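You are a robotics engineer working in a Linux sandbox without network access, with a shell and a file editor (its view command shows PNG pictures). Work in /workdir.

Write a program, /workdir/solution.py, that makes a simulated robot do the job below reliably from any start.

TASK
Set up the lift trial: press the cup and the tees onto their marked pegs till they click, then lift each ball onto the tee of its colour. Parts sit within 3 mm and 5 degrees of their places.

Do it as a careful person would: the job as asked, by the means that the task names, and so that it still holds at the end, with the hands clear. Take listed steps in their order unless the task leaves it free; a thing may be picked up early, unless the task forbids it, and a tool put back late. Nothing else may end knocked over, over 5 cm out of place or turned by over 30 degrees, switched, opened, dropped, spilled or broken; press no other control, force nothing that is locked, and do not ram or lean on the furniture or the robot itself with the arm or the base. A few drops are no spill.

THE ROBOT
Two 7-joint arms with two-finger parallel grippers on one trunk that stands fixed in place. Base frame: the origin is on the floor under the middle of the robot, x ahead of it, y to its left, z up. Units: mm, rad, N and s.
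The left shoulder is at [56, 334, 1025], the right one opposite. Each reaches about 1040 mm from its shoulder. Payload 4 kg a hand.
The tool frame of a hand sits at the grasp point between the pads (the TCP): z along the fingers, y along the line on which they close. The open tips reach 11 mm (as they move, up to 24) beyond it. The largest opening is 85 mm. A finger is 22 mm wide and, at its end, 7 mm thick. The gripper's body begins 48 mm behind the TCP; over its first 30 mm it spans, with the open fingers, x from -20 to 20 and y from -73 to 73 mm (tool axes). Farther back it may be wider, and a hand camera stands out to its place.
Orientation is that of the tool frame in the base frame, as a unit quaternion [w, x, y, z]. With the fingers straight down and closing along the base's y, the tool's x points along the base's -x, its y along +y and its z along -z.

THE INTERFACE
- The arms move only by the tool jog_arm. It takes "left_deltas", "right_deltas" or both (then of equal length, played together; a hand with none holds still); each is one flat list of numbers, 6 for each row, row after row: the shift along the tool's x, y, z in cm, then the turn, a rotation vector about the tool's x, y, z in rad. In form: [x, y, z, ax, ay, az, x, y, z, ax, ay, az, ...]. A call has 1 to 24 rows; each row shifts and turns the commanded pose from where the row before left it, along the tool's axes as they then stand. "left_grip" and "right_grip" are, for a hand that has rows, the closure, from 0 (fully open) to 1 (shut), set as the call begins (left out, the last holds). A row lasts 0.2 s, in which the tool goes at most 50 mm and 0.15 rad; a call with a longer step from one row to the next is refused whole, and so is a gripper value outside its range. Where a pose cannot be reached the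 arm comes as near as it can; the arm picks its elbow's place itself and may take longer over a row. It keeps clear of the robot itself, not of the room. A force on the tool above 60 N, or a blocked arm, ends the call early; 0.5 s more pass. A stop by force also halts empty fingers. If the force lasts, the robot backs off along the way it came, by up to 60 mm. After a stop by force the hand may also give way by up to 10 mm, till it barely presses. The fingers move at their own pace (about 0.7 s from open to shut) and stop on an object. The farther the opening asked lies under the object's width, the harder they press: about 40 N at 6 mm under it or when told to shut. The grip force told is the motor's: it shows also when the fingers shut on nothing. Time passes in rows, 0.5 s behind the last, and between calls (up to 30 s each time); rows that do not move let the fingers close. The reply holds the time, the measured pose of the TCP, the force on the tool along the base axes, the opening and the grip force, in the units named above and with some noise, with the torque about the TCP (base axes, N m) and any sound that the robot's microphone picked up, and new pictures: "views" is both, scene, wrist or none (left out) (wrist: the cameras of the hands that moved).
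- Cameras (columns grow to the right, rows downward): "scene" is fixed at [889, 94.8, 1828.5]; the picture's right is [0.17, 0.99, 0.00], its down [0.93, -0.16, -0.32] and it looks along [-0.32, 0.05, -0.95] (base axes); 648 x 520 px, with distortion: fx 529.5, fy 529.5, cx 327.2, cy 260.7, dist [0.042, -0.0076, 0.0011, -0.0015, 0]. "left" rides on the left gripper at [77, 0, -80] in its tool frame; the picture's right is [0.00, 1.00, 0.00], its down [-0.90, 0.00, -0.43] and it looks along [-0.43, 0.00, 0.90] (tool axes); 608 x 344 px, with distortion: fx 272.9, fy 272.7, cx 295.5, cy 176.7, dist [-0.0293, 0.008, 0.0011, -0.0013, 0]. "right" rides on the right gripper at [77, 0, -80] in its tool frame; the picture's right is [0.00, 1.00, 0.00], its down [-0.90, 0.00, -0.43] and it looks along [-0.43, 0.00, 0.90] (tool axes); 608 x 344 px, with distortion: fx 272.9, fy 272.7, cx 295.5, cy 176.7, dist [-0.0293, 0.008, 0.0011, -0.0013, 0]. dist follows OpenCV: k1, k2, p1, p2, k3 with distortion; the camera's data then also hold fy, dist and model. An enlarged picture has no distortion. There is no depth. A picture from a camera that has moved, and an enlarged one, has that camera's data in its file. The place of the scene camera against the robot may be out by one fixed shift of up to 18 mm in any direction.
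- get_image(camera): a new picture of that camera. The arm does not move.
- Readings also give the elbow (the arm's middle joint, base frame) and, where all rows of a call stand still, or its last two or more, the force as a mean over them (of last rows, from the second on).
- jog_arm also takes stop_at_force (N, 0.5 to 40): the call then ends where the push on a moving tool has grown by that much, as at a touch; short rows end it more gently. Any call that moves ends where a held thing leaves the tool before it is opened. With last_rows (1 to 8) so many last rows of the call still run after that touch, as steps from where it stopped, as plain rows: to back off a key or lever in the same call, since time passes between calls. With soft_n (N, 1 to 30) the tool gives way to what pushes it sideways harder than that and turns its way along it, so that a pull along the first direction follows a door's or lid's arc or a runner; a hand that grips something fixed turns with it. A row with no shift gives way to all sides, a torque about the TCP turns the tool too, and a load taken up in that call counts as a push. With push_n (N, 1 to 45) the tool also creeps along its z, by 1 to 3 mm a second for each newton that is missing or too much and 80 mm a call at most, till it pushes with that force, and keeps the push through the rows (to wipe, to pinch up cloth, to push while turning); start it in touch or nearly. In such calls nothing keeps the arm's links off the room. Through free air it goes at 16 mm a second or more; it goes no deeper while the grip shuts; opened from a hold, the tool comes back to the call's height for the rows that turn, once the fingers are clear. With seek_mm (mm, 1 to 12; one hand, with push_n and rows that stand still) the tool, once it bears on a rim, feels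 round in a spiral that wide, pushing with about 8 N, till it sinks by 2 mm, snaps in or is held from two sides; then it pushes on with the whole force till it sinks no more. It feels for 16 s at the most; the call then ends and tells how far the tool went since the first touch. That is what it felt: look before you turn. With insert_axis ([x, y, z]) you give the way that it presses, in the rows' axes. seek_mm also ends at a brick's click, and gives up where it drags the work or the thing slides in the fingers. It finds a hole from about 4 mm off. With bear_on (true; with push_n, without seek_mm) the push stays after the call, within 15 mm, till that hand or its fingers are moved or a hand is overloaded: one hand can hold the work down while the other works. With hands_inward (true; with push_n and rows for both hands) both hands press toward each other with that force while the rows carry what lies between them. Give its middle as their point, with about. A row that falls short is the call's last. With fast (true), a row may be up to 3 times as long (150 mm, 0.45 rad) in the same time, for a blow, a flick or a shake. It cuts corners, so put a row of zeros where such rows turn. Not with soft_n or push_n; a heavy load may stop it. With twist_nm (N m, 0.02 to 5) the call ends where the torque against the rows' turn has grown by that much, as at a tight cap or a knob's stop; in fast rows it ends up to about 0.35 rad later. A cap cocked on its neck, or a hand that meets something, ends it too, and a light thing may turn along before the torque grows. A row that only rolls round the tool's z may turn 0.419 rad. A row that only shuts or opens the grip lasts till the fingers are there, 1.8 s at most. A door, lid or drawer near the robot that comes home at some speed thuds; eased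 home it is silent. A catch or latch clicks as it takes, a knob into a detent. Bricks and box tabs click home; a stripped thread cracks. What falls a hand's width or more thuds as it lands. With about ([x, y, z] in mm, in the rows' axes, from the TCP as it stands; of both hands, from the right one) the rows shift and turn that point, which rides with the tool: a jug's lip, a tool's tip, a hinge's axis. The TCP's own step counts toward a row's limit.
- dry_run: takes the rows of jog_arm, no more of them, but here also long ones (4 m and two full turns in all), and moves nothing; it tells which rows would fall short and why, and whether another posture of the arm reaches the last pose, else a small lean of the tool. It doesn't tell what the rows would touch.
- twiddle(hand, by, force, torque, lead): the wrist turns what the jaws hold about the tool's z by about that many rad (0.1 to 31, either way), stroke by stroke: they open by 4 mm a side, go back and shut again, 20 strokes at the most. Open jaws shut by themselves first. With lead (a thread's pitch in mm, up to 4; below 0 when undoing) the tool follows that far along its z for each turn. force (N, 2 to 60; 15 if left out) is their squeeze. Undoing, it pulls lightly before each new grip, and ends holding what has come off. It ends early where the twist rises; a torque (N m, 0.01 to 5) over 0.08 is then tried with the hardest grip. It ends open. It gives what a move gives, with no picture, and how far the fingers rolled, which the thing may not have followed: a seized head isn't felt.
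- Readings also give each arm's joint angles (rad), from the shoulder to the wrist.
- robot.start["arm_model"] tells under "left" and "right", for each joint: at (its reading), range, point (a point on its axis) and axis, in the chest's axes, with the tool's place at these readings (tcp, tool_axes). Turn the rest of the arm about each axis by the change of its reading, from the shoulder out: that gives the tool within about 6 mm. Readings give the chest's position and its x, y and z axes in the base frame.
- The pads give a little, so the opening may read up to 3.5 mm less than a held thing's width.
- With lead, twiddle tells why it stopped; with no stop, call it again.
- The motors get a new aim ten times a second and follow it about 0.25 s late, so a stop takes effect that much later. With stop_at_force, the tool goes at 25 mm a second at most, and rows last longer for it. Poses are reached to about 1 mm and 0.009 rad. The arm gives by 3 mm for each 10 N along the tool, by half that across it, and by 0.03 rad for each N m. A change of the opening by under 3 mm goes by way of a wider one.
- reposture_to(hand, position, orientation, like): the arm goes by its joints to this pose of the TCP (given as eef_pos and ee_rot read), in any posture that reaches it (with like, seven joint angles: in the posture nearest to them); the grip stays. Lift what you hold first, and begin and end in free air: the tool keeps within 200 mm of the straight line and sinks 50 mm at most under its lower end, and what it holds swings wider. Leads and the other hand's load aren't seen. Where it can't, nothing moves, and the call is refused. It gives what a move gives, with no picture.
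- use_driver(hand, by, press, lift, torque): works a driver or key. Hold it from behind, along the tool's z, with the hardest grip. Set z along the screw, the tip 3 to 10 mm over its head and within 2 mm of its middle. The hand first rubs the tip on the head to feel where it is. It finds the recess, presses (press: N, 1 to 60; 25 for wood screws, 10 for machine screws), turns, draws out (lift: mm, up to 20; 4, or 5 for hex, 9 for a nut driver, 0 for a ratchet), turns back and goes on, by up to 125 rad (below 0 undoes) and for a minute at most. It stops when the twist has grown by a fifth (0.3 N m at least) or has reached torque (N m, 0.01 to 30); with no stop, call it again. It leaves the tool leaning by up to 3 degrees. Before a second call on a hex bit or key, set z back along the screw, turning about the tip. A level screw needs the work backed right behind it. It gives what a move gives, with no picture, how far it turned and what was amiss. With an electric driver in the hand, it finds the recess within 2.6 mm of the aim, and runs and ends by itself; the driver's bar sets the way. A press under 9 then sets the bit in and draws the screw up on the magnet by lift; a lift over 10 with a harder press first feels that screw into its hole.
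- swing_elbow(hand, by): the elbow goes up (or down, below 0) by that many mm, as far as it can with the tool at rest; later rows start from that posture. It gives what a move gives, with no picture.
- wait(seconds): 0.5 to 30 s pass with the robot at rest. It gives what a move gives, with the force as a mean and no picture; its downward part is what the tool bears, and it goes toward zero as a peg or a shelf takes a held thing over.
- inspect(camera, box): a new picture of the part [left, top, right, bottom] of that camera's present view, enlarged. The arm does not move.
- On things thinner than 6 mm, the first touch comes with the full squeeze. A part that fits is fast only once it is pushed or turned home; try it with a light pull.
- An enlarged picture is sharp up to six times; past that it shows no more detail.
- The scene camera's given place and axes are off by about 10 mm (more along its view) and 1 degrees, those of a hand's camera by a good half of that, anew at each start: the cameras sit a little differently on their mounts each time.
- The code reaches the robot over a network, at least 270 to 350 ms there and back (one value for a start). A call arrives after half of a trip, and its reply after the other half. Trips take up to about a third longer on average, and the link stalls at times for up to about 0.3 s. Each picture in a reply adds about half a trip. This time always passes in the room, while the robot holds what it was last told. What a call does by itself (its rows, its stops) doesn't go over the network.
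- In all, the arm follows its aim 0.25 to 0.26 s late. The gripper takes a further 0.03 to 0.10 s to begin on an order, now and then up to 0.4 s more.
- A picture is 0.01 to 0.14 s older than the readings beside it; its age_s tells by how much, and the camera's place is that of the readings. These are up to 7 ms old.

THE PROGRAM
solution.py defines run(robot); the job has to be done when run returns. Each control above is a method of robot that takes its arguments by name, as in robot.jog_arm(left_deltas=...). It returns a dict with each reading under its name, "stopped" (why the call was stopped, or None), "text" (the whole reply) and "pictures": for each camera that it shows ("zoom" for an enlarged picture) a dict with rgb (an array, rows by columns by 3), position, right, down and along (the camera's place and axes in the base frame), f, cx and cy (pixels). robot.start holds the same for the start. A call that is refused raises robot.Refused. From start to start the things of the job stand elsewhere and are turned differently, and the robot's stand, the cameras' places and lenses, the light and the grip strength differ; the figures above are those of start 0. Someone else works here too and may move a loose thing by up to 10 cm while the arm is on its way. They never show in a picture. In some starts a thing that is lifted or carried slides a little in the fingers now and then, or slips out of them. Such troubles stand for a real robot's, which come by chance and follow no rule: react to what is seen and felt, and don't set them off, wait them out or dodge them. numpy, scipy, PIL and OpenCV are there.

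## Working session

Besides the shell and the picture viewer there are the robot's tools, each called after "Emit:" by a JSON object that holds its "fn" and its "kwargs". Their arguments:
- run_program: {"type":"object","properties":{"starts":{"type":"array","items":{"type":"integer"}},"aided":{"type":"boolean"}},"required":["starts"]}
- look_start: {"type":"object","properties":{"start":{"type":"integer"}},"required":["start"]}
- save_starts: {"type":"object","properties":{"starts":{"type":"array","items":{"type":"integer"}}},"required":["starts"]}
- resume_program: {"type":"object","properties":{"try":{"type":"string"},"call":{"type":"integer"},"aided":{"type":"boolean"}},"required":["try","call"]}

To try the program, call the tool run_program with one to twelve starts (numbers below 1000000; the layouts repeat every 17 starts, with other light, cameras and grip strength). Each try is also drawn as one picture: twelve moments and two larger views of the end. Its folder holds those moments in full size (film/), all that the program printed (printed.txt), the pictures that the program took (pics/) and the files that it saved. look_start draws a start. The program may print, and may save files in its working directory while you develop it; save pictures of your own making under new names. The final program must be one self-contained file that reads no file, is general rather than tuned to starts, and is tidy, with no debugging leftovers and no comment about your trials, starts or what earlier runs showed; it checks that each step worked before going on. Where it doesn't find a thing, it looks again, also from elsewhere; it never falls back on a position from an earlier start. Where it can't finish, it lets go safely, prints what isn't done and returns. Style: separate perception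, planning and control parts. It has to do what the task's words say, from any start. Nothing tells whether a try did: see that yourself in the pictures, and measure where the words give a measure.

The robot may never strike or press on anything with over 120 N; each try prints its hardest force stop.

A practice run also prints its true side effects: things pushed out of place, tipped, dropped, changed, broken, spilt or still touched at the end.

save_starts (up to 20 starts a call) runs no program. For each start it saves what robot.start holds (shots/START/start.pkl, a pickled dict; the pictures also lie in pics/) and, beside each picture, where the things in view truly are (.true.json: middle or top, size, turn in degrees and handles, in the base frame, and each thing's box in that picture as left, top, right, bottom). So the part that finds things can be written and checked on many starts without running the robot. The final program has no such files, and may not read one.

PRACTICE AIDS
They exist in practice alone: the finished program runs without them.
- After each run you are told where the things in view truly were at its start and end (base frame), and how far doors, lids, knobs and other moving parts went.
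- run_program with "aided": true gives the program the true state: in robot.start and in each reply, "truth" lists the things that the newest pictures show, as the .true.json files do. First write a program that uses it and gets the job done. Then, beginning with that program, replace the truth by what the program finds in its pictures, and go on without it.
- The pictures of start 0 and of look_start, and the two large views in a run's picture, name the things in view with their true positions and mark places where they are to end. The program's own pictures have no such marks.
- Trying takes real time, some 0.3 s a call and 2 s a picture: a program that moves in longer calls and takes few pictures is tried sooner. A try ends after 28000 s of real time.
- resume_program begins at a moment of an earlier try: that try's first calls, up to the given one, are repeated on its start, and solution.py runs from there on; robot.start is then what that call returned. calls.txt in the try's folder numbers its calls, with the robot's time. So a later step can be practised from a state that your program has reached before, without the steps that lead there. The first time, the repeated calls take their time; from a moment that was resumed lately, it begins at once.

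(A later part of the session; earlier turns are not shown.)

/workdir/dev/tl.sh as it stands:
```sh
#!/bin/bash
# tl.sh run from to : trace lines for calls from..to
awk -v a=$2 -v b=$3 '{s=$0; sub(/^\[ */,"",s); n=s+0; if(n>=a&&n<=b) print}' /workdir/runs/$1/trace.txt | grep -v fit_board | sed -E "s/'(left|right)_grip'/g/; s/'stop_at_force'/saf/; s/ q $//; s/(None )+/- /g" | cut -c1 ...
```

View /workdir/runs/014_start15/film.png

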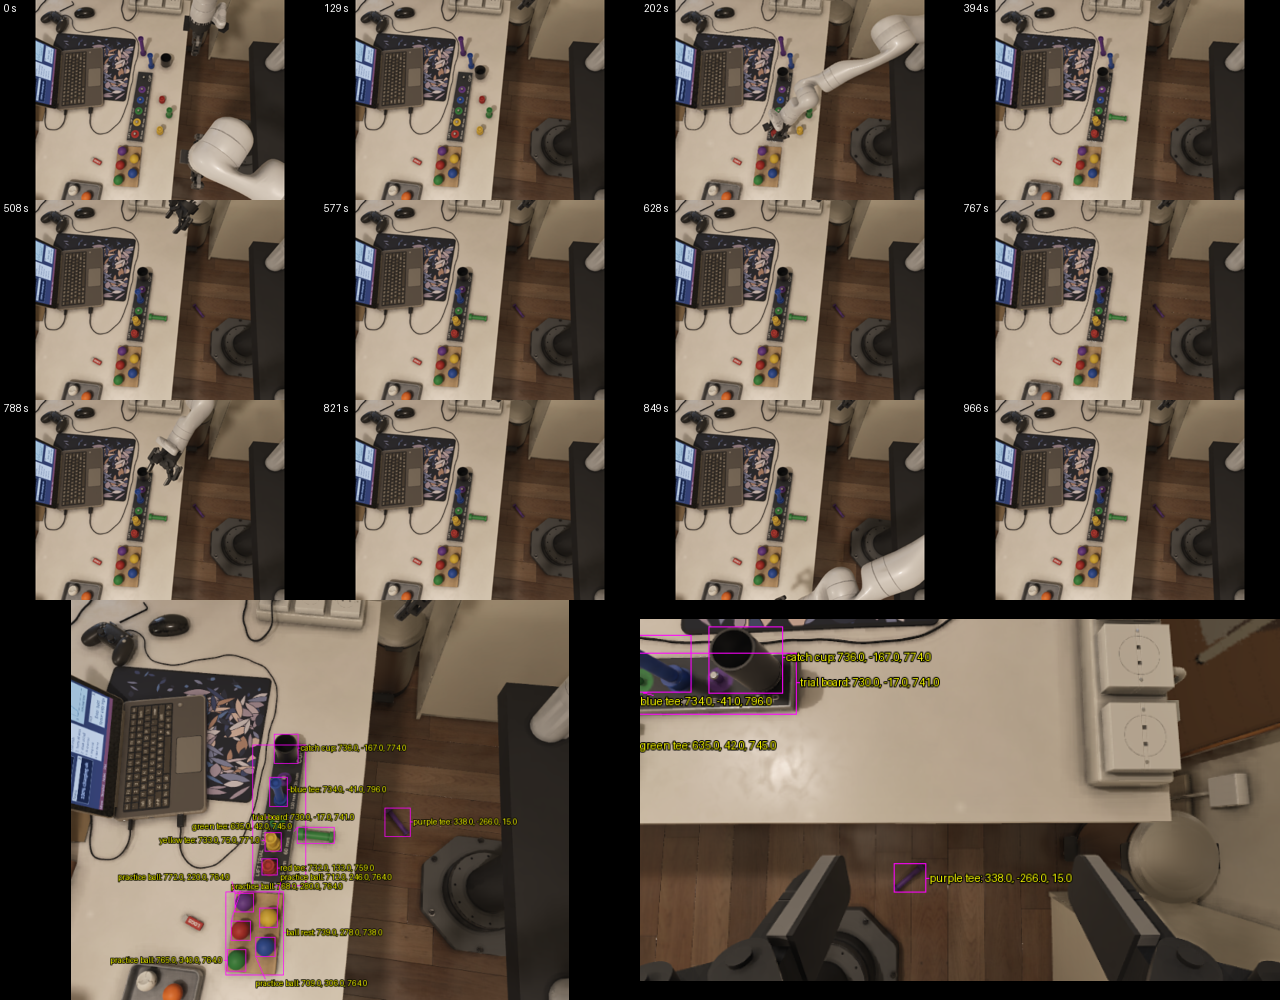

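```bash
cd /workdir && dev/tl.sh 014_start16 44 165 215 | grep -vE "jog (left|right) [12] \{\}"; dev/tl.sh 014_start16 296 312 215
```

```text
[ 44 t=120.2] jog right 6 {} [655.2, -177.1, 824.4] gap 55.1 F [0.0, 0.2, 0.0] q [-0.1, 0.2, 0.1, -0.2]
[ 45 t=121.5] jog right 2 {g: 0.18} [670.2, -172.8, 827.6] gap 70.1 F [-0.2, -0.2, 0.3]
[ 46 t=123.1] jog right 1 {g: 1.0} [670.1, -172.7, 826.7] gap 0.0 F [-0.5, 0.7, 0.3]
[ 46 t=123.1] PRINT Setback: the cup slipped out of the fingers.
[ 48 t=126.7] ===== cup
[ 50 t=130.7] jog right 9 {g: 0.0} [499.9, -430.0, 1024.4] gap 85.2 F [-1.6, -0.1, -0.5] q [-0.2, -0.3, 0.6, 0.5]
[ 51 t=131.8] reposture_to right [500.2, -429.7, 1024.1] [-0.534, 0.073, -0.204, 2.007, -0.281, 0.583, 0.532]
[ 52 t=131.8] ev11 update - 1.4s  | board 0.99 | 0.94 0.93 0.95 0.95 0.93 ? 0.96 0.95 0.98 0.98 0.98
[ 54 t=137.0] jog right 9 {g: 0.0} [590.9, -118.5, 958.4] gap 85.2 F [0.4, -0.6, 0.2] q [0.1, 0.3, 0.7, -0.8]
[ 57 t=140.6] jog right 8 {g: 0.0} [559.9, -183.9, 958.3] gap 85.2 F [-0.9, 0.2, -0.4] q [-1.0, 0.2, 0.2, 0.5]
[ 59 t=140.6] ev12 update - 7.9s cup:[-0.4, -0.4, -0.5] axis [-0.51, 0.86, -0.01] true tilt 90 | board 0.96 | 0.95 0.93 0.96 0.95 0.93 0.92 0.95 0.93 0.94 0.97 0.77
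[ 61 t=154.8] jog right 15 {g: 0.19} [613.2, -106.2, 812.2] gap 69.3 F [-0.7, -1.0, 0.2] q [-1.1, 0.6, 1.3, 1.6]
[ 63 t=154.8] ev13 update - 0.3s  | board 0.99 | 0.94 0.93 0.96 0.95 0.93 0.91 0.98 0.90 0.95 0.99 None
[ 63 t=154.8] ev14 refine True 0.1s cup:[0.4, -0.6, -2.1] axis [-0.5, 0.87, 0.01] true tilt 90 match 0.97 moved [0.6, -0.3, -2.3]
[ 65 t=160.6] jog right 2 {saf: 8} [615.4, -105.9, 761.7] gap 69.3 F [0.2, 0.0, 0.2]
[ 66 t=160.6] ev15 update - 0.1s  | board - | - 0.69 0.90 - 0.98 - None
[ 66 t=160.6] ev16 refine True 0.1s cup:[0.6, -1.1, -0.4] axis [-0.5, 0.86, 0.04] true tilt 90 match 0.78 moved [0.3, -0.4, 0.8]
[ 68 t=164.6] jog right 1 {g: 1.0} [615.8, -107.9, 763.0] gap 55.7 F [-0.8, -0.1, 0.6]
[ 70 t=168.4] jog right 9 {} [625.5, -106.5, 786.8] gap 55.7 F [-0.1, -0.4, 0.0] q [-0.9, 0.6, 0.7, 0.9]
[ 71 t=172.6] jog right 20 {saf: 2.5} [625.1, -107.0, 763.6] gap 55.7 F [0.5, 0.8, 0.2] q [-0.9, 0.6, 0.6, 0.9] stopped in row 17 (right hand): the force on the tool changed by as much as was asked; the commanded po
[ 72 t=174.0] jog right 1 {g: 0.19} [625.7, -106.4, 763.7] gap 69.2 F [0.4, 0.4, -0.1]
[ 73 t=175.2] ===== cup
[ 74 t=177.1] jog right 4 {} [626.4, -107.2, 958.5] gap 69.2 F [0.0, -0.5, -0.6]
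[ 75 t=180.3] jog right 12 {g: 0.0} [499.5, -429.3, 1024.0] gap 85.1 F [0.0, -0.3, -1.3] q [-1.0, -0.0, 0.6, 0.3]
[ 76 t=183.4] reposture_to right [499.5, -429.0, 1023.9] [-0.621, 0.075, -0.298, 2.007, -0.264, 0.578, 0.518]
[ 77 t=183.4] ev17 update - 1.4s  | board 0.99 | 0.95 0.93 0.96 0.95 0.93 ? 0.97 0.95 0.98 0.98 0.98
[ 79 t=188.7] jog right 9 {g: 0.0} [594.2, -120.8, 958.2] gap 85.1 F [0.0, -0.1, -0.3] q [0.1, 0.3, 0.7, -0.7]
[ 82 t=192.3] jog right 8 {g: 0.0} [565.3, -186.2, 959.4] gap 85.1 F [0.8, -0.1, -0.3] q [-1.0, 0.2, 0.3, 0.5]
[ 84 t=192.3] ev18 update - 6.7s cup:[-0.8, 0.1, -0.5] axis [0.16, 0.99, 0.01] true tilt 90 | board 0.98 | 0.94 0.93 0.96 0.94 0.93 0.89 0.97 0.94 0.94 0.98 0.86
[ 86 t=206.2] jog right 15 {g: 0.19} [628.8, -99.4, 812.9] gap 69.3 F [0.7, -0.1, 0.5] q [-0.3, 0.7, 1.7, 0.7]
[ 88 t=206.2] ev19 update - 0.3s  | board 0.98 | 0.94 0.93 0.96 0.95 0.93 0.79 0.98 0.95 - 0.92 0.85
[ 88 t=206.2] ev20 refine True 0.1s cup:[-1.2, -0.3, 0.0] axis [0.16, 0.99, 0.01] true tilt 90 match 0.85 moved [-0.5, -0.4, 0.6]
[ 89 t=210.8] jog right 2 {saf: 8} [630.3, -101.1, 762.1] gap 69.3 F [0.8, -0.2, -0.6]
[ 91 t=212.3] ev21 update - 0.1s  | board - | - 0.64 - None
[ 91 t=212.3] ev22 refine True 0.1s cup:[-5.6, 4.0, -4.3] axis [0.35, 0.92, 0.19] true tilt 90 match 0.72 moved [-10.5, 6.6, -10.5]
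[ 93 t=216.3] jog right 1 {g: 1.0} [629.9, -97.4, 763.4] gap 55.2 F [-0.2, 0.2, -0.7]
[ 95 t=221.8] jog right 19 {} [664.5, -153.4, 825.7] gap 55.2 F [0.4, 0.3, 0.1] q [0.7, 0.1, -0.3, -0.8]
[ 97 t=221.8] ev23 refine_held True 0.1s cup:[3.4, 4.6, 0.4] axis [0.01, -0.2, 0.98] true tilt 11 match 0.93 moved [-4.0, -0.4, 0.3] axis [0.009, -0.197, 0.98]
[ 97 t=221.8] ev24 update - 0.2s  | board 0.95 | 0.95 0.93 0.95 0.95 0.93 0.82 0.95 0.95 0.98 0.94 0.78
[ 98 t=225.1] jog right 4 {} [742.9, -161.0, 826.0] gap 55.2 F [-0.3, -1.3, 0.3]
[ 99 t=226.4] jog right 1 {saf: 8} [741.6, -160.8, 815.4] gap 55.2 F [0.1, -0.2, -0.9]
[101 t=245.2] jog right 4 {'push_n': 25, 'seek_mm': 4} [748.7, -160.2, 813.4] gap 55.2 F [1.4, 2.1, 7.3] q  the right tool went since the first touch: [4.3, 0.3, -0.8]
[101 t=245.2] PRINT The cup did not click.
[102 t=246.8] jog right 1 {saf: 8} [746.0, -163.9, 822.0] gap 55.2 F [1.0, -0.7, -0.1]
[103 t=248.5] jog right 4 {} [666.0, -155.2, 830.2] gap 55.2 F [0.9, -0.8, 0.0]
[105 t=248.5] ev26 refine_held True 0.1s cup:[2.5, 3.9, 0.3] axis [-0.01, -0.19, 0.98] true tilt 10 match 0.94 moved [0.0, -0.2, -0.5] axis [-0.012, -0.191, 0.982]
[105 t=248.5] ev27 update - 0.1s  | board 0.97 | 0.95 0.93 0.96 0.94 0.94 0.82 0.94 0.95 0.98 0.90 0.72
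[106 t=251.8] jog right 4 {} [743.1, -161.4, 829.1] gap 55.2 F [0.9, 0.5, -1.7]
[107 t=253.2] jog right 1 {saf: 8} [742.0, -160.7, 815.2] gap 55.2 F [0.3, 0.3, -1.3]
[110 t=273.4] jog right 4 {'push_n': 25, 'seek_mm': 7} [745.7, -155.0, 814.0] gap 55.2 F [-0.8, -0.3, 6.9] q  the right tool went since the first touch: [1.3, 6.0, -0.3]
[110 t=273.4] PRINT The cup did not click.
[111 t=274.9] jog right 1 {saf: 8} [744.4, -156.3, 823.2] gap 55.2 F [0.7, 0.2, -0.9]
[112 t=276.6] jog right 4 {} [664.4, -154.5, 828.7] gap 55.2 F [1.0, 0.1, 0.7]
[114 t=276.6] ev29 refine_held True 0.1s cup:[2.4, 4.6, 0.4] axis [-0.01, -0.19, 0.98] true tilt 10 match 0.92 moved [-0.7, 0.4, -0.2] axis [-0.01, -0.195, 0.981]
[114 t=276.6] ev30 update - 0.2s  | board 0.97 | 0.94 0.93 0.96 0.94 0.93 0.80 0.92 0.95 0.98 0.89 0.70
[115 t=279.9] jog right 4 {} [742.8, -161.9, 828.0] gap 55.2 F [-0.4, -1.0, -1.4]
[116 t=281.4] jog right 1 {saf: 8} [742.8, -159.7, 815.6] gap 55.2 F [0.8, -0.1, -0.9]
[119 t=301.6] jog right 4 {'push_n': 25, 'seek_mm': 10} [748.8, -157.7, 813.5] gap 55.2 F [0.4, 0.5, 5.8] q  the right tool went since the first touch: [5.0, 2.8, -0.7]
[119 t=301.6] PRINT The cup did not click.
[120 t=303.2] jog right 1 {saf: 8} [746.8, -159.1, 822.8] gap 55.2 F [-0.3, -0.9, -0.5]
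[121 t=304.8] jog right 4 {} [665.3, -154.6, 829.8] gap 55.2 F [1.0, -0.1, -0.4]
[123 t=304.8] ev32 refine_held True 0.1s cup:[2.7, 4.0, 0.0] axis [-0.01, -0.19, 0.98] true tilt 9 match 0.91 moved [0.6, 0.3, -0.0] axis [-0.014, -0.189, 0.982]
[123 t=304.8] ev33 update - 0.1s  | board 0.96 | 0.95 0.94 0.96 0.94 0.93 0.80 0.94 0.95 0.98 0.87 0.71
[123 t=304.8] PRINT Setback: the cup does not go onto its peg.
[125 t=309.8] jog right 9 {} [639.0, -131.7, 813.0] gap 55.2 F [0.7, -0.1, -0.3] q [0.5, 0.3, -0.7, -0.5]
[126 t=313.9] jog right 20 {saf: 2.5} [638.7, -132.2, 792.5] gap 55.2 F [-0.4, 0.7, 0.1] q [0.4, 0.3, -0.8, -0.5] stopped in row 16 (right hand): the force on the tool changed by as much as was asked; the commanded 
[127 t=315.2] jog right 1 {g: 0.19} [638.7, -132.2, 792.3] gap 69.6 F [-0.6, 0.4, -0.2]
[130 t=320.2] ===== cup
[132 t=324.9] jog right 9 {g: 0.0} [499.0, -428.6, 1023.9] gap 85.3 F [0.1, 0.1, 1.0] q [-1.3, 0.3, 0.6, 0.0]
[133 t=328.8] reposture_to right [499.2, -428.6, 1023.9] [-0.581, 0.073, -0.255, 2.007, -0.274, 0.583, 0.529]
[134 t=328.8] ev35 update - 0.5s  | board 0.95 | 0.94 0.93 0.96 0.95 0.93 ? 0.96 0.95 0.98 0.98 0.98
[136 t=333.3] jog right 9 {g: 0.0} [601.8, -131.2, 959.2] gap 85.3 F [0.3, 0.2, 0.5] q [0.2, 0.2, 0.7, -0.7]
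[139 t=336.9] jog right 8 {g: 0.0} [570.9, -194.4, 957.8] gap 84.7 F [0.4, -0.2, -1.1] q [-1.0, 0.2, 0.3, 0.5]
[141 t=336.9] ev36 update - 1.4s cup:[-1.1, -0.8, 0.3] | board 0.97 | 0.95 0.93 0.96 0.94 0.93 0.89 0.96 0.93 0.94 0.97 0.80
[143 t=344.3] jog right 8 {g: 0.19} [629.0, -135.7, 837.4] gap 69.3 F [-0.6, -0.5, -0.8] q [-0.1, 0.3, 0.1, -0.3]
[145 t=344.3] ev37 update - 0.3s  | board 0.97 | 0.94 0.94 0.96 0.95 0.93 0.99 0.97 0.90 0.95 0.97 0.83
[145 t=344.3] ev38 refine True 0.1s cup:[-1.0, -0.8, 0.1] match 1.00 moved [0.1, 0.0, -0.1]
[146 t=348.8] jog right 2 {saf: 8} [630.3, -135.3, 789.2] gap 69.3 F [-0.3, -0.6, -1.1]
[147 t=348.8] ev39 update - 0.1s  | board 0.98 | - 1.00 0.96 - 0.89 0.92 None
[147 t=348.8] ev40 refine True 0.0s cup:[-1.1, -0.8, 0.2] match 1.00 moved [-0.1, 0.0, 0.0]
[148 t=351.4] jog right 1 {g: 1.0} [630.2, -135.3, 789.5] gap 55.5 F [0.0, -0.3, -0.2]
[150 t=354.0] jog right 6 {} [670.4, -172.0, 828.6] gap 55.5 F [0.1, 0.6, -0.3] q [-0.1, 0.3, 0.2, -0.3]
[152 t=354.0] ev41 refine_held True 0.1s cup:[-0.8, -0.8, 0.3] match 0.95 moved [0.1, 0.6, 0.0] axis [-0.001, -0.003, 1.0]
[152 t=354.0] ev42 update - 0.2s  | board 0.96 | 0.94 0.93 0.95 0.95 0.94 0.96 0.95 0.95 0.94 0.93 0.70
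[153 t=357.4] jog right 4 {} [745.1, -150.2, 827.9] gap 55.5 F [-0.2, 0.8, -0.6]
[154 t=358.7] jog right 1 {saf: 8} [745.1, -151.8, 816.4] gap 55.5 F [0.0, -0.3, -1.1]
[158 t=366.2] jog right 4 {'push_n': 25, 'seek_mm': 4} [745.2, -151.1, 800.5] gap 55.5 F [1.0, 0.1, -0.3] q  the right tool went since the first touch: [-0.2, -0.1, -0.8] heard: snap stopped in row 4 (right hand): i
[159 t=367.5] jog right 1 {g: 0.19} [745.2, -151.1, 800.6] gap 69.2 F [0.3, 0.4, -0.9]
[160 t=368.8] ===== red tee
[162 t=372.3] jog right 3 {} [746.6, -151.7, 958.2] gap 69.2 F [-0.8, 0.8, -0.4]
[163 t=376.8] jog right 18 {g: 0.52} [656.7, 28.9, 823.2] gap 41.5 F [0.8, 0.2, 0.3] q [-0.8, 0.3, 1.3, 1.5]
[165 t=376.8] ev44 update - 0.3s  | board 0.97 | 0.94 0.93 0.96 0.95 0.94 - 0.98 0.96 0.97 - None
[165 t=376.8] ev45 refine True 0.1s red tee:[-0.3, -0.7, -0.3] match 0.98 moved [-0.0, -0.0, 0.1]
[297 t=588.5] ev83 update - 0.3s  | board 0.96 | 0.95 0.93 0.96 0.95 0.93 0.77 - 0.94 0.96 0.84
[297 t=588.5] ev84 refine True 0.0s blue tee:[-0.8, 0.0, 0.3] axis [-0.29, -0.96, -0.02] true tilt 91 match 0.99 moved [0.2, 0.4, -0.9]
[298 t=593.0] jog right 2 {saf: 8} [734.8, -473.5, 759.1] gap 41.2 F [-0.5, 0.4, -0.6]
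[299 t=593.0] ev85 update - 0.1s  | board 0.00 | - 0.74 - 0.00 0.95 0.87
[299 t=593.0] ev86 refine True 0.1s blue tee:[-1.1, 0.3, 0.3] axis [-0.29, -0.96, -0.02] true tilt 91 match 0.98 moved [-0.3, 0.3, 0.1]
[300 t=595.3] jog right 1 {g: 1.0} [734.7, -473.7, 759.6] gap 27.9 F [1.5, 0.2, 0.6]
[302 t=601.6] jog right 24 {} [702.6, -145.8, 886.7] gap 27.9 F [0.4, 0.3, 0.1] q [0.2, 0.3, 0.5, -0.7]
[303 t=604.0] jog right 7 {} [692.7, -49.0, 884.5] gap 27.9 F [0.7, -0.3, 0.2] q [0.3, 0.5, -0.3, -0.6]
[305 t=604.0] ev87 refine_held True 0.1s blue tee:[-1.0, 0.1, -1.9] match 0.92 moved [-2.1, -0.5, 0.5] axis [0.01, 0.004, 1.0]
[305 t=604.0] ev88 update - 0.2s  | board 0.79 | 0.95 0.93 0.96 0.95 0.93 0.61 0.79 0.82 0.79 0.90 0.99
[305 t=604.0] PRINT Setback: the board has moved.
[307 t=609.0] jog right 9 {} [632.6, -49.9, 873.8] gap 27.9 F [0.6, -0.9, -1.2] q [0.4, 0.4, -0.5, -0.5]
[308 t=613.8] jog right 20 {saf: 2.5} [631.9, -49.7, 848.5] gap 27.9 F [-0.3, 0.6, -0.2] q [0.4, 0.4, -0.6, -0.5] stopped in row 20 (right hand): the force on the tool changed by as much as was asked; the commanded 
[309 t=615.1] jog right 1 {g: 0.52} [631.1, -50.6, 848.6] gap 41.6 F [0.1, 1.1, 0.4]
[310 t=616.3] jog right 2 {} [631.5, -50.9, 898.5] gap 41.6 F [0.3, 0.0, 0.0]
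[311 t=617.6] jog right 2 {} [630.8, -51.1, 949.7] gap 41.6 F [0.2, 0.4, 0.6]
[312 t=619.9] ===== blue tee
```

```bash
cd /workdir && ls dev runs | head -100 && wc -l src/main.py && sed -n 1,420p src/main.py
```

```text
dev:
ba0.py
base.py
build.sh
colstat.py
dims.py
draw.py
ed.py
faults.py
hand.py
mont.py
off0.py
probe.py
py
rp.py
showlog.py
st.py
survey.py
tl.sh
trace.py

runs:
002_start3
003_start0
004_start0
005_start0
006_start0
007_start1
007_start2
007_start3
007_start4
007_start5
007_start6
007_start7
007_start8
009_start0
010_start0
011_start1
011_start106
011_start2
011_start6
012_start10
012_start11
012_start3
012_start4
012_start5
012_start7
012_start8
012_start9
013_start11
013_start12
013_start13
013_start14
013_start4
013_start7
014_start100
014_start101
014_start15
014_start16
1408 src/main.py
"""Sets up the lift trial: clicks the cup and the tees onto their pegs, then puts each ball on its tee.

Lengths are in mm and in the robot's base frame unless said otherwise. A pose of a hand is
[x, y, z, heading, tilt]: the fingers close along a level line and lean by the tilt toward the
heading (both in degrees), and the hand's camera is on the heading's side.
"""
import contextlib
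import copy
import itertools
import math

import cv2
import numpy as np
from numpy.linalg import norm
from scipy import ndimage
from scipy.spatial.transform import Rotation

# ======================================================================================
# The kit
# ======================================================================================

UP = np.array([0.0, 0.0, 1.0])
TEE_HEIGHTS = {"red": 35, "yellow": 60, "green": 85, "blue": 110, "purple": 135}
PEG_PLACES = {"red": 0, "yellow": 58, "green": 116, "blue": 174, "purple": 232, "black": 300}
PEG_HEIGHT = 11.7
DISC_RADIUS = 19
FOOT_HEIGHT = 12
SEAT_DEPTH = 3.3  # how far a ball sinks into a tee's ring


def unit(vector):
    return vector / norm(vector)


def circle(axis, count=48):
    """Points on the unit circle round an axis."""
    side = unit(np.cross(axis, UP if abs(axis[2]) < 0.9 else (1.0, 0.0, 0.0)))
    angles = np.linspace(0, 2 * math.pi, count, endpoint=False)[:, None]
    return np.cos(angles) * side + np.sin(angles) * np.cross(axis, side)


def level_direction(heading):
    return np.array([math.cos(math.radians(heading)), math.sin(math.radians(heading)), 0.0])


def heading_of(vector):
    return math.degrees(math.atan2(vector[1], vector[0]))


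class Body:
    """A rigid thing with an origin and an axis. The origin is None while its place is not known."""

    def __init__(self, name, colour):
        self.name, self.colour = name, colour
        self.origin, self.axis = None, UP
        self.placed = False  # whether it sits where the job wants it
        self.hint = None  # where to look first when it is lost

    def at(self, origin, axis=UP):
        twin = copy.copy(self)
        twin.origin, twin.axis = origin, axis
        return twin

    def moved(self, turn, shift):
        return self.at(turn @ self.origin + shift, turn @ self.axis)

    def take_place_of(self, twin):
        self.origin, self.axis = twin.origin, twin.axis

    def lose(self):
        self.hint, self.origin, self.placed = self.middle, None, False

    @property
    def upright(self):
        return self.axis[2] > 0.97


class Stack(Body):
    """Cylinders (radius, from, to) along the axis; the origin is the middle of the underside."""

    def __init__(self, name, colour, cylinders, grip_depth=0.0):
        super().__init__(name, colour)
        self.cylinders = cylinders
        self.height = cylinders[-1][2]
        self.width = 2 * cylinders[-1][0]
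        self.radius = max(radius for radius, _, _ in cylinders)
        self.grip_depth = grip_depth

    @property
    def middle(self):
        return self.origin + self.axis * self.height / 2

    @property
    def foot(self):
        """The point of its support that it rests on."""
        return self.origin if self.upright else np.array([*self.middle[:2], self.surface()[:, 2].min()])

    @property
    def grip_point(self):
        return self.origin + self.axis * (self.height - self.grip_depth)

    @property
    def fingertip_floor(self):
        """The height that the fingertips have to stay above."""
        return self.origin[2] + FOOT_HEIGHT if self.upright else self.grip_point[2] - self.width / 2

    def solids(self, _eye):
        ring = circle(self.axis)
        return [np.vstack([self.origin + radius * ring + self.axis * end for end in ends])
                for radius, *ends in self.cylinders]

    def surface(self):
        ring = circle(self.axis, 20)
        return np.vstack([self.origin + radius * ring + self.axis * level
                          for radius, low, high in self.cylinders
                          for level in np.linspace(low, high, 2 + int((high - low) / 10))])

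    def distance(self, points):
        along = (points - self.origin) @ self.axis
        off = norm(points - self.origin - along[:, None] * self.axis, axis=1)
        return np.min([np.hypot(np.maximum(off - radius, 0), along - np.clip(along, low, high))
                       for radius, low, high in self.cylinders], axis=0)


class Ball(Body):
    """A ball; the origin is its middle."""

    radius = 20.0
    width = height = 2 * radius

    @property
    def middle(self):
        return self.origin

    grip_point = middle

    @property
    def foot(self):
        return self.origin - self.radius * UP

    @property
    def fingertip_floor(self):
        return self.foot[2]

    def solids(self, eye):
        sight = self.origin - eye
        share = min(self.radius ** 2 / (sight @ sight), 1.0)
        return [self.origin - share * sight + self.radius * math.sqrt(1 - share) * circle(unit(sight))]

    def surface(self):
        ring = circle(UP, 20)
        return np.vstack([self.origin + self.radius * (math.cos(angle) * ring + math.sin(angle) * UP)
                          for angle in np.linspace(-math.pi / 2, math.pi / 2, 11)])

    def distance(self, points):
        return norm(points - self.origin, axis=1) - self.radius


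class Board(Body):
    """The trial board; the origin is the foot of the red peg and the axis runs along the pegs."""

    along, across, thickness = (-35, 335), (-44, 37), 11.3

    def point(self, along, across=0.0, up=0.0):
        return self.origin + along * self.axis + across * np.cross(UP, self.axis) + up * UP

    def peg(self, colour):
        return self.point(PEG_PLACES[colour])

    @property
    def middle(self):
        return self.point(np.mean(self.along))

    def lies_under(self, point):
        along, across = np.array([self.axis, np.cross(UP, self.axis)]) @ (point - self.origin)
        return self.along[0] < along < self.along[1] and self.across[0] < across < self.across[1]

    def solids(self, _eye):
        corners = itertools.product(self.along, self.across, (-self.thickness, 0))
        return [np.array([self.point(*corner) for corner in corners])]

    def surface(self):
        along, across = np.meshgrid(np.linspace(*self.along, 47), np.linspace(*self.across, 9))
        pegs = [self.peg(colour) + PEG_HEIGHT * UP + 6 * circle(UP, 8) for colour in PEG_PLACES]
        return np.vstack([self.point(along.reshape(-1, 1), across.reshape(-1, 1)), *pegs])


def make_tee(colour):
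    top = TEE_HEIGHTS[colour]
    cylinders = [(16, 0, FOOT_HEIGHT), (10, FOOT_HEIGHT, top - 7), (14, top - 7, top)]
    return Stack(f"{colour} tee", colour, cylinders, grip_depth=3.5)


def make_cup():
    return Stack("cup", "black", [(20, 0, FOOT_HEIGHT), (28, FOOT_HEIGHT, 66)], grip_depth=13)


# ======================================================================================
# Perception: pictures, the outlines of the kit in them, and what is known of the table
# ======================================================================================

# Middle of the hue, half its range (degrees) and least saturation, with the table taken as white.
HUES = {"red": (358, 14, 0.38), "yellow": (55, 16.5, 0.42), "green": (125, 38, 0.22),
        "blue": (224, 19, 0.32), "purple": (275, 27, 0.25)}
GAMMA = 2.2
BENCH = ((400, 1000), (-650, 650))  # x and y of the part of the room that the hands can serve
USUAL_TABLE_HEIGHT = 730.0  # where the search for the board begins; its height is then measured

# How far a fit is expected to shift (x, y, z) and turn (about x, y, z, in rad) what it fits.
SLIDING = (20, 20, 0, 0, 0, 0.1)
LEVEL = (30, 30, 30, 0, 0, 0.1)
STANDING = (20, 20, 0.3, 0, 0, 0)
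LYING = (20, 20, 4, 0.1, 0.1, 0.4)
ROLLING = (20, 20, 10, 0, 0, 0)
IN_HAND = (4, 0.5, 2, 0.005, 0.05, 0.005)
MOUNT_SLACK = (6, 6, 12, 0.01, 0.01, 0.01)

# How far from an outline a fit seeks edges, round after round.
NEAR_REACHES = (10, 7, 4, 3, 2)
FAR_REACHES = (24, 18, 14, *NEAR_REACHES)

GOOD_MATCH, FAIR_MATCH, NO_MATCH = 0.8, 0.55, 0.25  # shares of an outline that lie on edges
LEAST_OUTLINE = 14  # points of an outline that must be in view to judge it


class Camera:
    """What is learnt about one camera: the error of its mount and the colour of the table in it."""

    def __init__(self, name):
        self.name = name
        self.on_hand = name != "scene"
        self.mount = np.zeros(6)  # shift and rotation vector, in the camera's axes
        self.slack = np.array(MOUNT_SLACK) * (1 if self.on_hand else 2)
        self.whites = []

    def nudge(self, change):
        self.mount = self.mount + change

    def learn_white(self, rgb):
        pixels = rgb[::4, ::4].reshape(-1, 3).astype(float)
        high, low = pixels.max(axis=1), pixels.min(axis=1)
        table = (low > 0.64 * high) & (high > 0.7 * np.percentile(high, 97))
        if table.mean() > 0.1 or not self.whites:
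            self.whites.append(np.median(pixels[table] if table.any() else pixels, axis=0))
        return np.median(self.whites, axis=0)


def bounds(pixels, margin=0):
    return (pixels.min(axis=0) - margin).tolist() + (pixels.max(axis=0) + margin).tolist()


def profiles(images, pixels, normals, steps):
    """The values of each image at these steps along the normal of each pixel."""
    probes = (pixels[:, None] + normals[:, None] * steps[:, None]).T[::-1]
    return np.array([ndimage.map_coordinates(image, probes, float, order=1, mode="nearest").T for image in images])


class Patch:
    """The picture of one convex solid: a convex polygon that knows its corners in space."""

    def __init__(self, view, points):
        pixels = view.project(points)
        order = cv2.convexHull(pixels.astype(np.float32), returnPoints=False)[:, 0]
        self.points, self.pixels = points[order], pixels[order]
        sides = np.roll(self.pixels, -1, axis=0) - self.pixels
        self.lengths = np.maximum(norm(sides, axis=1), 1e-9)
        self.normals = sides[:, ::-1] * (1, -1) / self.lengths[:, None]
        self.offsets = (self.normals * self.pixels).sum(axis=1)
        self.box = bounds(pixels)
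        self.range = norm(points.mean(axis=0) - view.eye)
        self.top = points[:, 2].max()

    def overlaps(self, box):
        return self.box[0] < box[2] and box[0] < self.box[2] and self.box[1] < box[3] and box[1] < self.box[3]

    def covers(self, pixels, margin):
        return (pixels @ self.normals.T - self.offsets).max(axis=1) < margin

    def rim(self):
        """Points in space that lie two pixels apart round the patch, and the normals there."""
        ends = np.cumsum(self.lengths)
        marks = np.linspace(0, ends[-1], int(np.clip(ends[-1] / 2, 8, 400)), endpoint=False)
        side = np.searchsorted(ends, marks, side="right")
        to_go = ((ends[side] - marks) / self.lengths[side])[:, None]
        points = to_go * self.points[side] + (1 - to_go) * np.roll(self.points, -1, axis=0)[side]
        return points, self.normals[side]


class View:
    """One picture, with its camera's geometry and the parts of the robot that may be in it."""

    def __init__(self, picture, camera, robot_solids):
        self.camera, self.robot_solids = camera, robot_solids
        self.told_eye = np.array(picture["position"], float)
        told_axes = np.column_stack([picture["right"], picture["down"], picture["along"]])
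        self.told_axes = Rotation.from_matrix(told_axes).as_matrix()
        self.focal = np.array([picture["f"], picture.get("fy", picture["f"])], float)
        self.centre = np.array([picture["cx"], picture["cy"]], float)
        self.distortion = np.array(picture.get("dist", np.zeros(5)), float)
        self.size = np.array(picture["rgb"].shape[1::-1])
        balanced = (picture["rgb"] / camera.learn_white(picture["rgb"])).astype(np.float32)
        hsv = cv2.cvtColor(cv2.GaussianBlur(balanced, (0, 0), 0.6), cv2.COLOR_RGB2HSV)
        self.hue, self.saturation, self.value = cv2.split(hsv)
        self.light = cv2.split(cv2.GaussianBlur(balanced ** GAMMA, (0, 0), 0.6))
        self.layers, self.known_patches = {}, {}

    # Geometry

    @property
    def eye(self):
        return self.told_eye + self.told_axes @ self.camera.mount[:3]

    @property
    def axes(self):
        return self.told_axes @ cv2.Rodrigues(self.camera.mount[3:])[0]

    def depth(self, points):
        return (points - self.eye) @ self.axes[:, 2]

    def project(self, points):
        local = (points - self.eye) @ self.axes
        flat = local[:, :2] / np.maximum(local[:, 2:], 1.0)
        k1, k2, p1, p2, k3 = self.distortion
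        x, y = np.clip(flat, -1.5, 1.5).T
        r2 = x * x + y * y
        skew = np.column_stack([2 * p1 * x * y + p2 * (r2 + 2 * x * x), 2 * p2 * x * y + p1 * (r2 + 2 * y * y)])
        return (flat * (1 + r2 * (k1 + r2 * (k2 + r2 * k3)))[:, None] + skew) * self.focal + self.centre

    def cast(self, pixels, height):
        """Where the rays through these pixels meet the level plane at that height."""
        flat = ((pixels - self.centre) / self.focal).reshape(-1, 1, 2)
        flat = cv2.undistortPoints(flat, np.eye(3), self.distortion)[:, 0]
        rays = np.column_stack([flat, np.ones(len(flat))]) @ self.axes.T
        return self.eye + rays * (height - self.eye[2]) / np.minimum(rays[:, 2:], -0.05)

    def shows(self, pixels, border=3):
        return ((pixels > border) & (pixels < self.size - 1 - border)).all(axis=1)

    def patches(self, body=None):
        """The patches of a body, or of the robot if none is given."""
        key = (self.camera.mount.tobytes(), body and (body.name, body.origin.tobytes(), body.axis.tobytes()))
        if key not in self.known_patches:
            solids = body.solids(self.eye) if body else self.robot_solids
            self.known_patches[key] = [Patch(self, solid) for solid in solids if self.depth(solid).min() > 5]
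        return self.known_patches[key]

    # Colour

    def layer(self, colour):
        """Where the picture has this colour (0 or 1), and how strong the colour is there."""
        if colour not in self.layers:
            if colour == "black":
                dark = self.value < np.clip(0.72 * cv2.dilate(self.value, np.ones((11, 11))), 0.45, 0.7)
                member = dark & ((self.saturation < 0.35) | (self.value < 0.15))
                tone = -np.minimum(self.value, 1.0)
            else:
                middle, spread, least = HUES[colour]
                near = abs((self.hue - middle + 180) % 360 - 180) < spread
                member = near & (self.saturation > least) & (self.value > 0.1)
                tone = near * self.saturation * self.value
            self.layers[colour] = member.astype(np.uint8), tone
        return self.layers[colour]

    def blobs(self, colour, least_width, height, others):
        """The pixels of each blot of a colour on the bench that the known bodies do not explain."""
        mask = self.layer(colour)[0].copy()
        alike = [patch for other in others if other.colour == colour for patch in self.patches(other)]
        for patch in alike + (self.patches() if colour == "black" else []):
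            cv2.fillConvexPoly(mask, np.clip(patch.pixels, -5000, 5000).round().astype(np.int32), 0)
        span = max(3, round(0.4 * least_width * self.focal[0] / max(self.eye[2] - height, 100)))
        mask = cv2.morphologyEx(mask, cv2.MORPH_OPEN, cv2.getStructuringElement(cv2.MORPH_ELLIPSE, (span, span)))
        count, labels, stats, centres = cv2.connectedComponentsWithStats(mask)
        return [np.argwhere(labels == label)[:, ::-1].astype(float) for label in range(1, count)
                if stats[label, cv2.CC_STAT_AREA] > 2 * span ** 2
                and on_bench(self.cast(centres[label], height)[0])]

    def coloured(self, body):
        """Whether the picture has the body's colour, for those points of its surface that fall in it."""
        pixels = self.project(body.surface()[::3])
        columns, rows = pixels[self.shows(pixels)].round().astype(int).T
        return self.layer(body.colour)[0][rows, columns]

    def is_bare(self, points):
        pixels = self.project(points)
        columns, rows = pixels.round().astype(int).T
        return self.shows(pixels).all() and ((self.value[rows, columns] > 0.55)
                                             & (self.saturation[rows, columns] < 0.25)).all()

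    # Outlines

    def outline(self, body):
        """Points in space that make up the body's outline, with the outward normals in the picture."""
        patches = self.patches(body)
        points, normals = [np.empty((0, 3))], [np.empty((0, 2))]
        for patch in (patch for patch in patches if patch.overlaps((0, 0, *self.size))):
            rim, outward = patch.rim()
            pixels = self.project(rim)
            keep = self.shows(pixels)
            for other in patches:
                if other is not patch:
                    keep &= ~other.covers(pixels, 0.5)
            points.append(rim[keep])
            normals.append(outward[keep])
        return np.vstack(points), np.vstack(normals)

    def hides(self, body, points, pixels, others):
        """Which of the body's points are behind something, or in front of something of its own colour."""
        hidden = ~self.shows(pixels)
        box, ranges = bounds(pixels, 3), norm(points - self.eye, axis=1)
        for patch in self.patches():
            if patch.overlaps(box):
                hidden |= patch.covers(pixels, 3)
        for other in others:
            for patch in self.patches(other):
                if patch.overlaps(box):
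                    in_front = (patch.range < ranges) & (patch.top > points[:, 2] + 1)
                    hidden |= patch.covers(pixels, 2) & (in_front | (other.colour == body.colour))
        return hidden

    def edges(self, body, others, reach):
```

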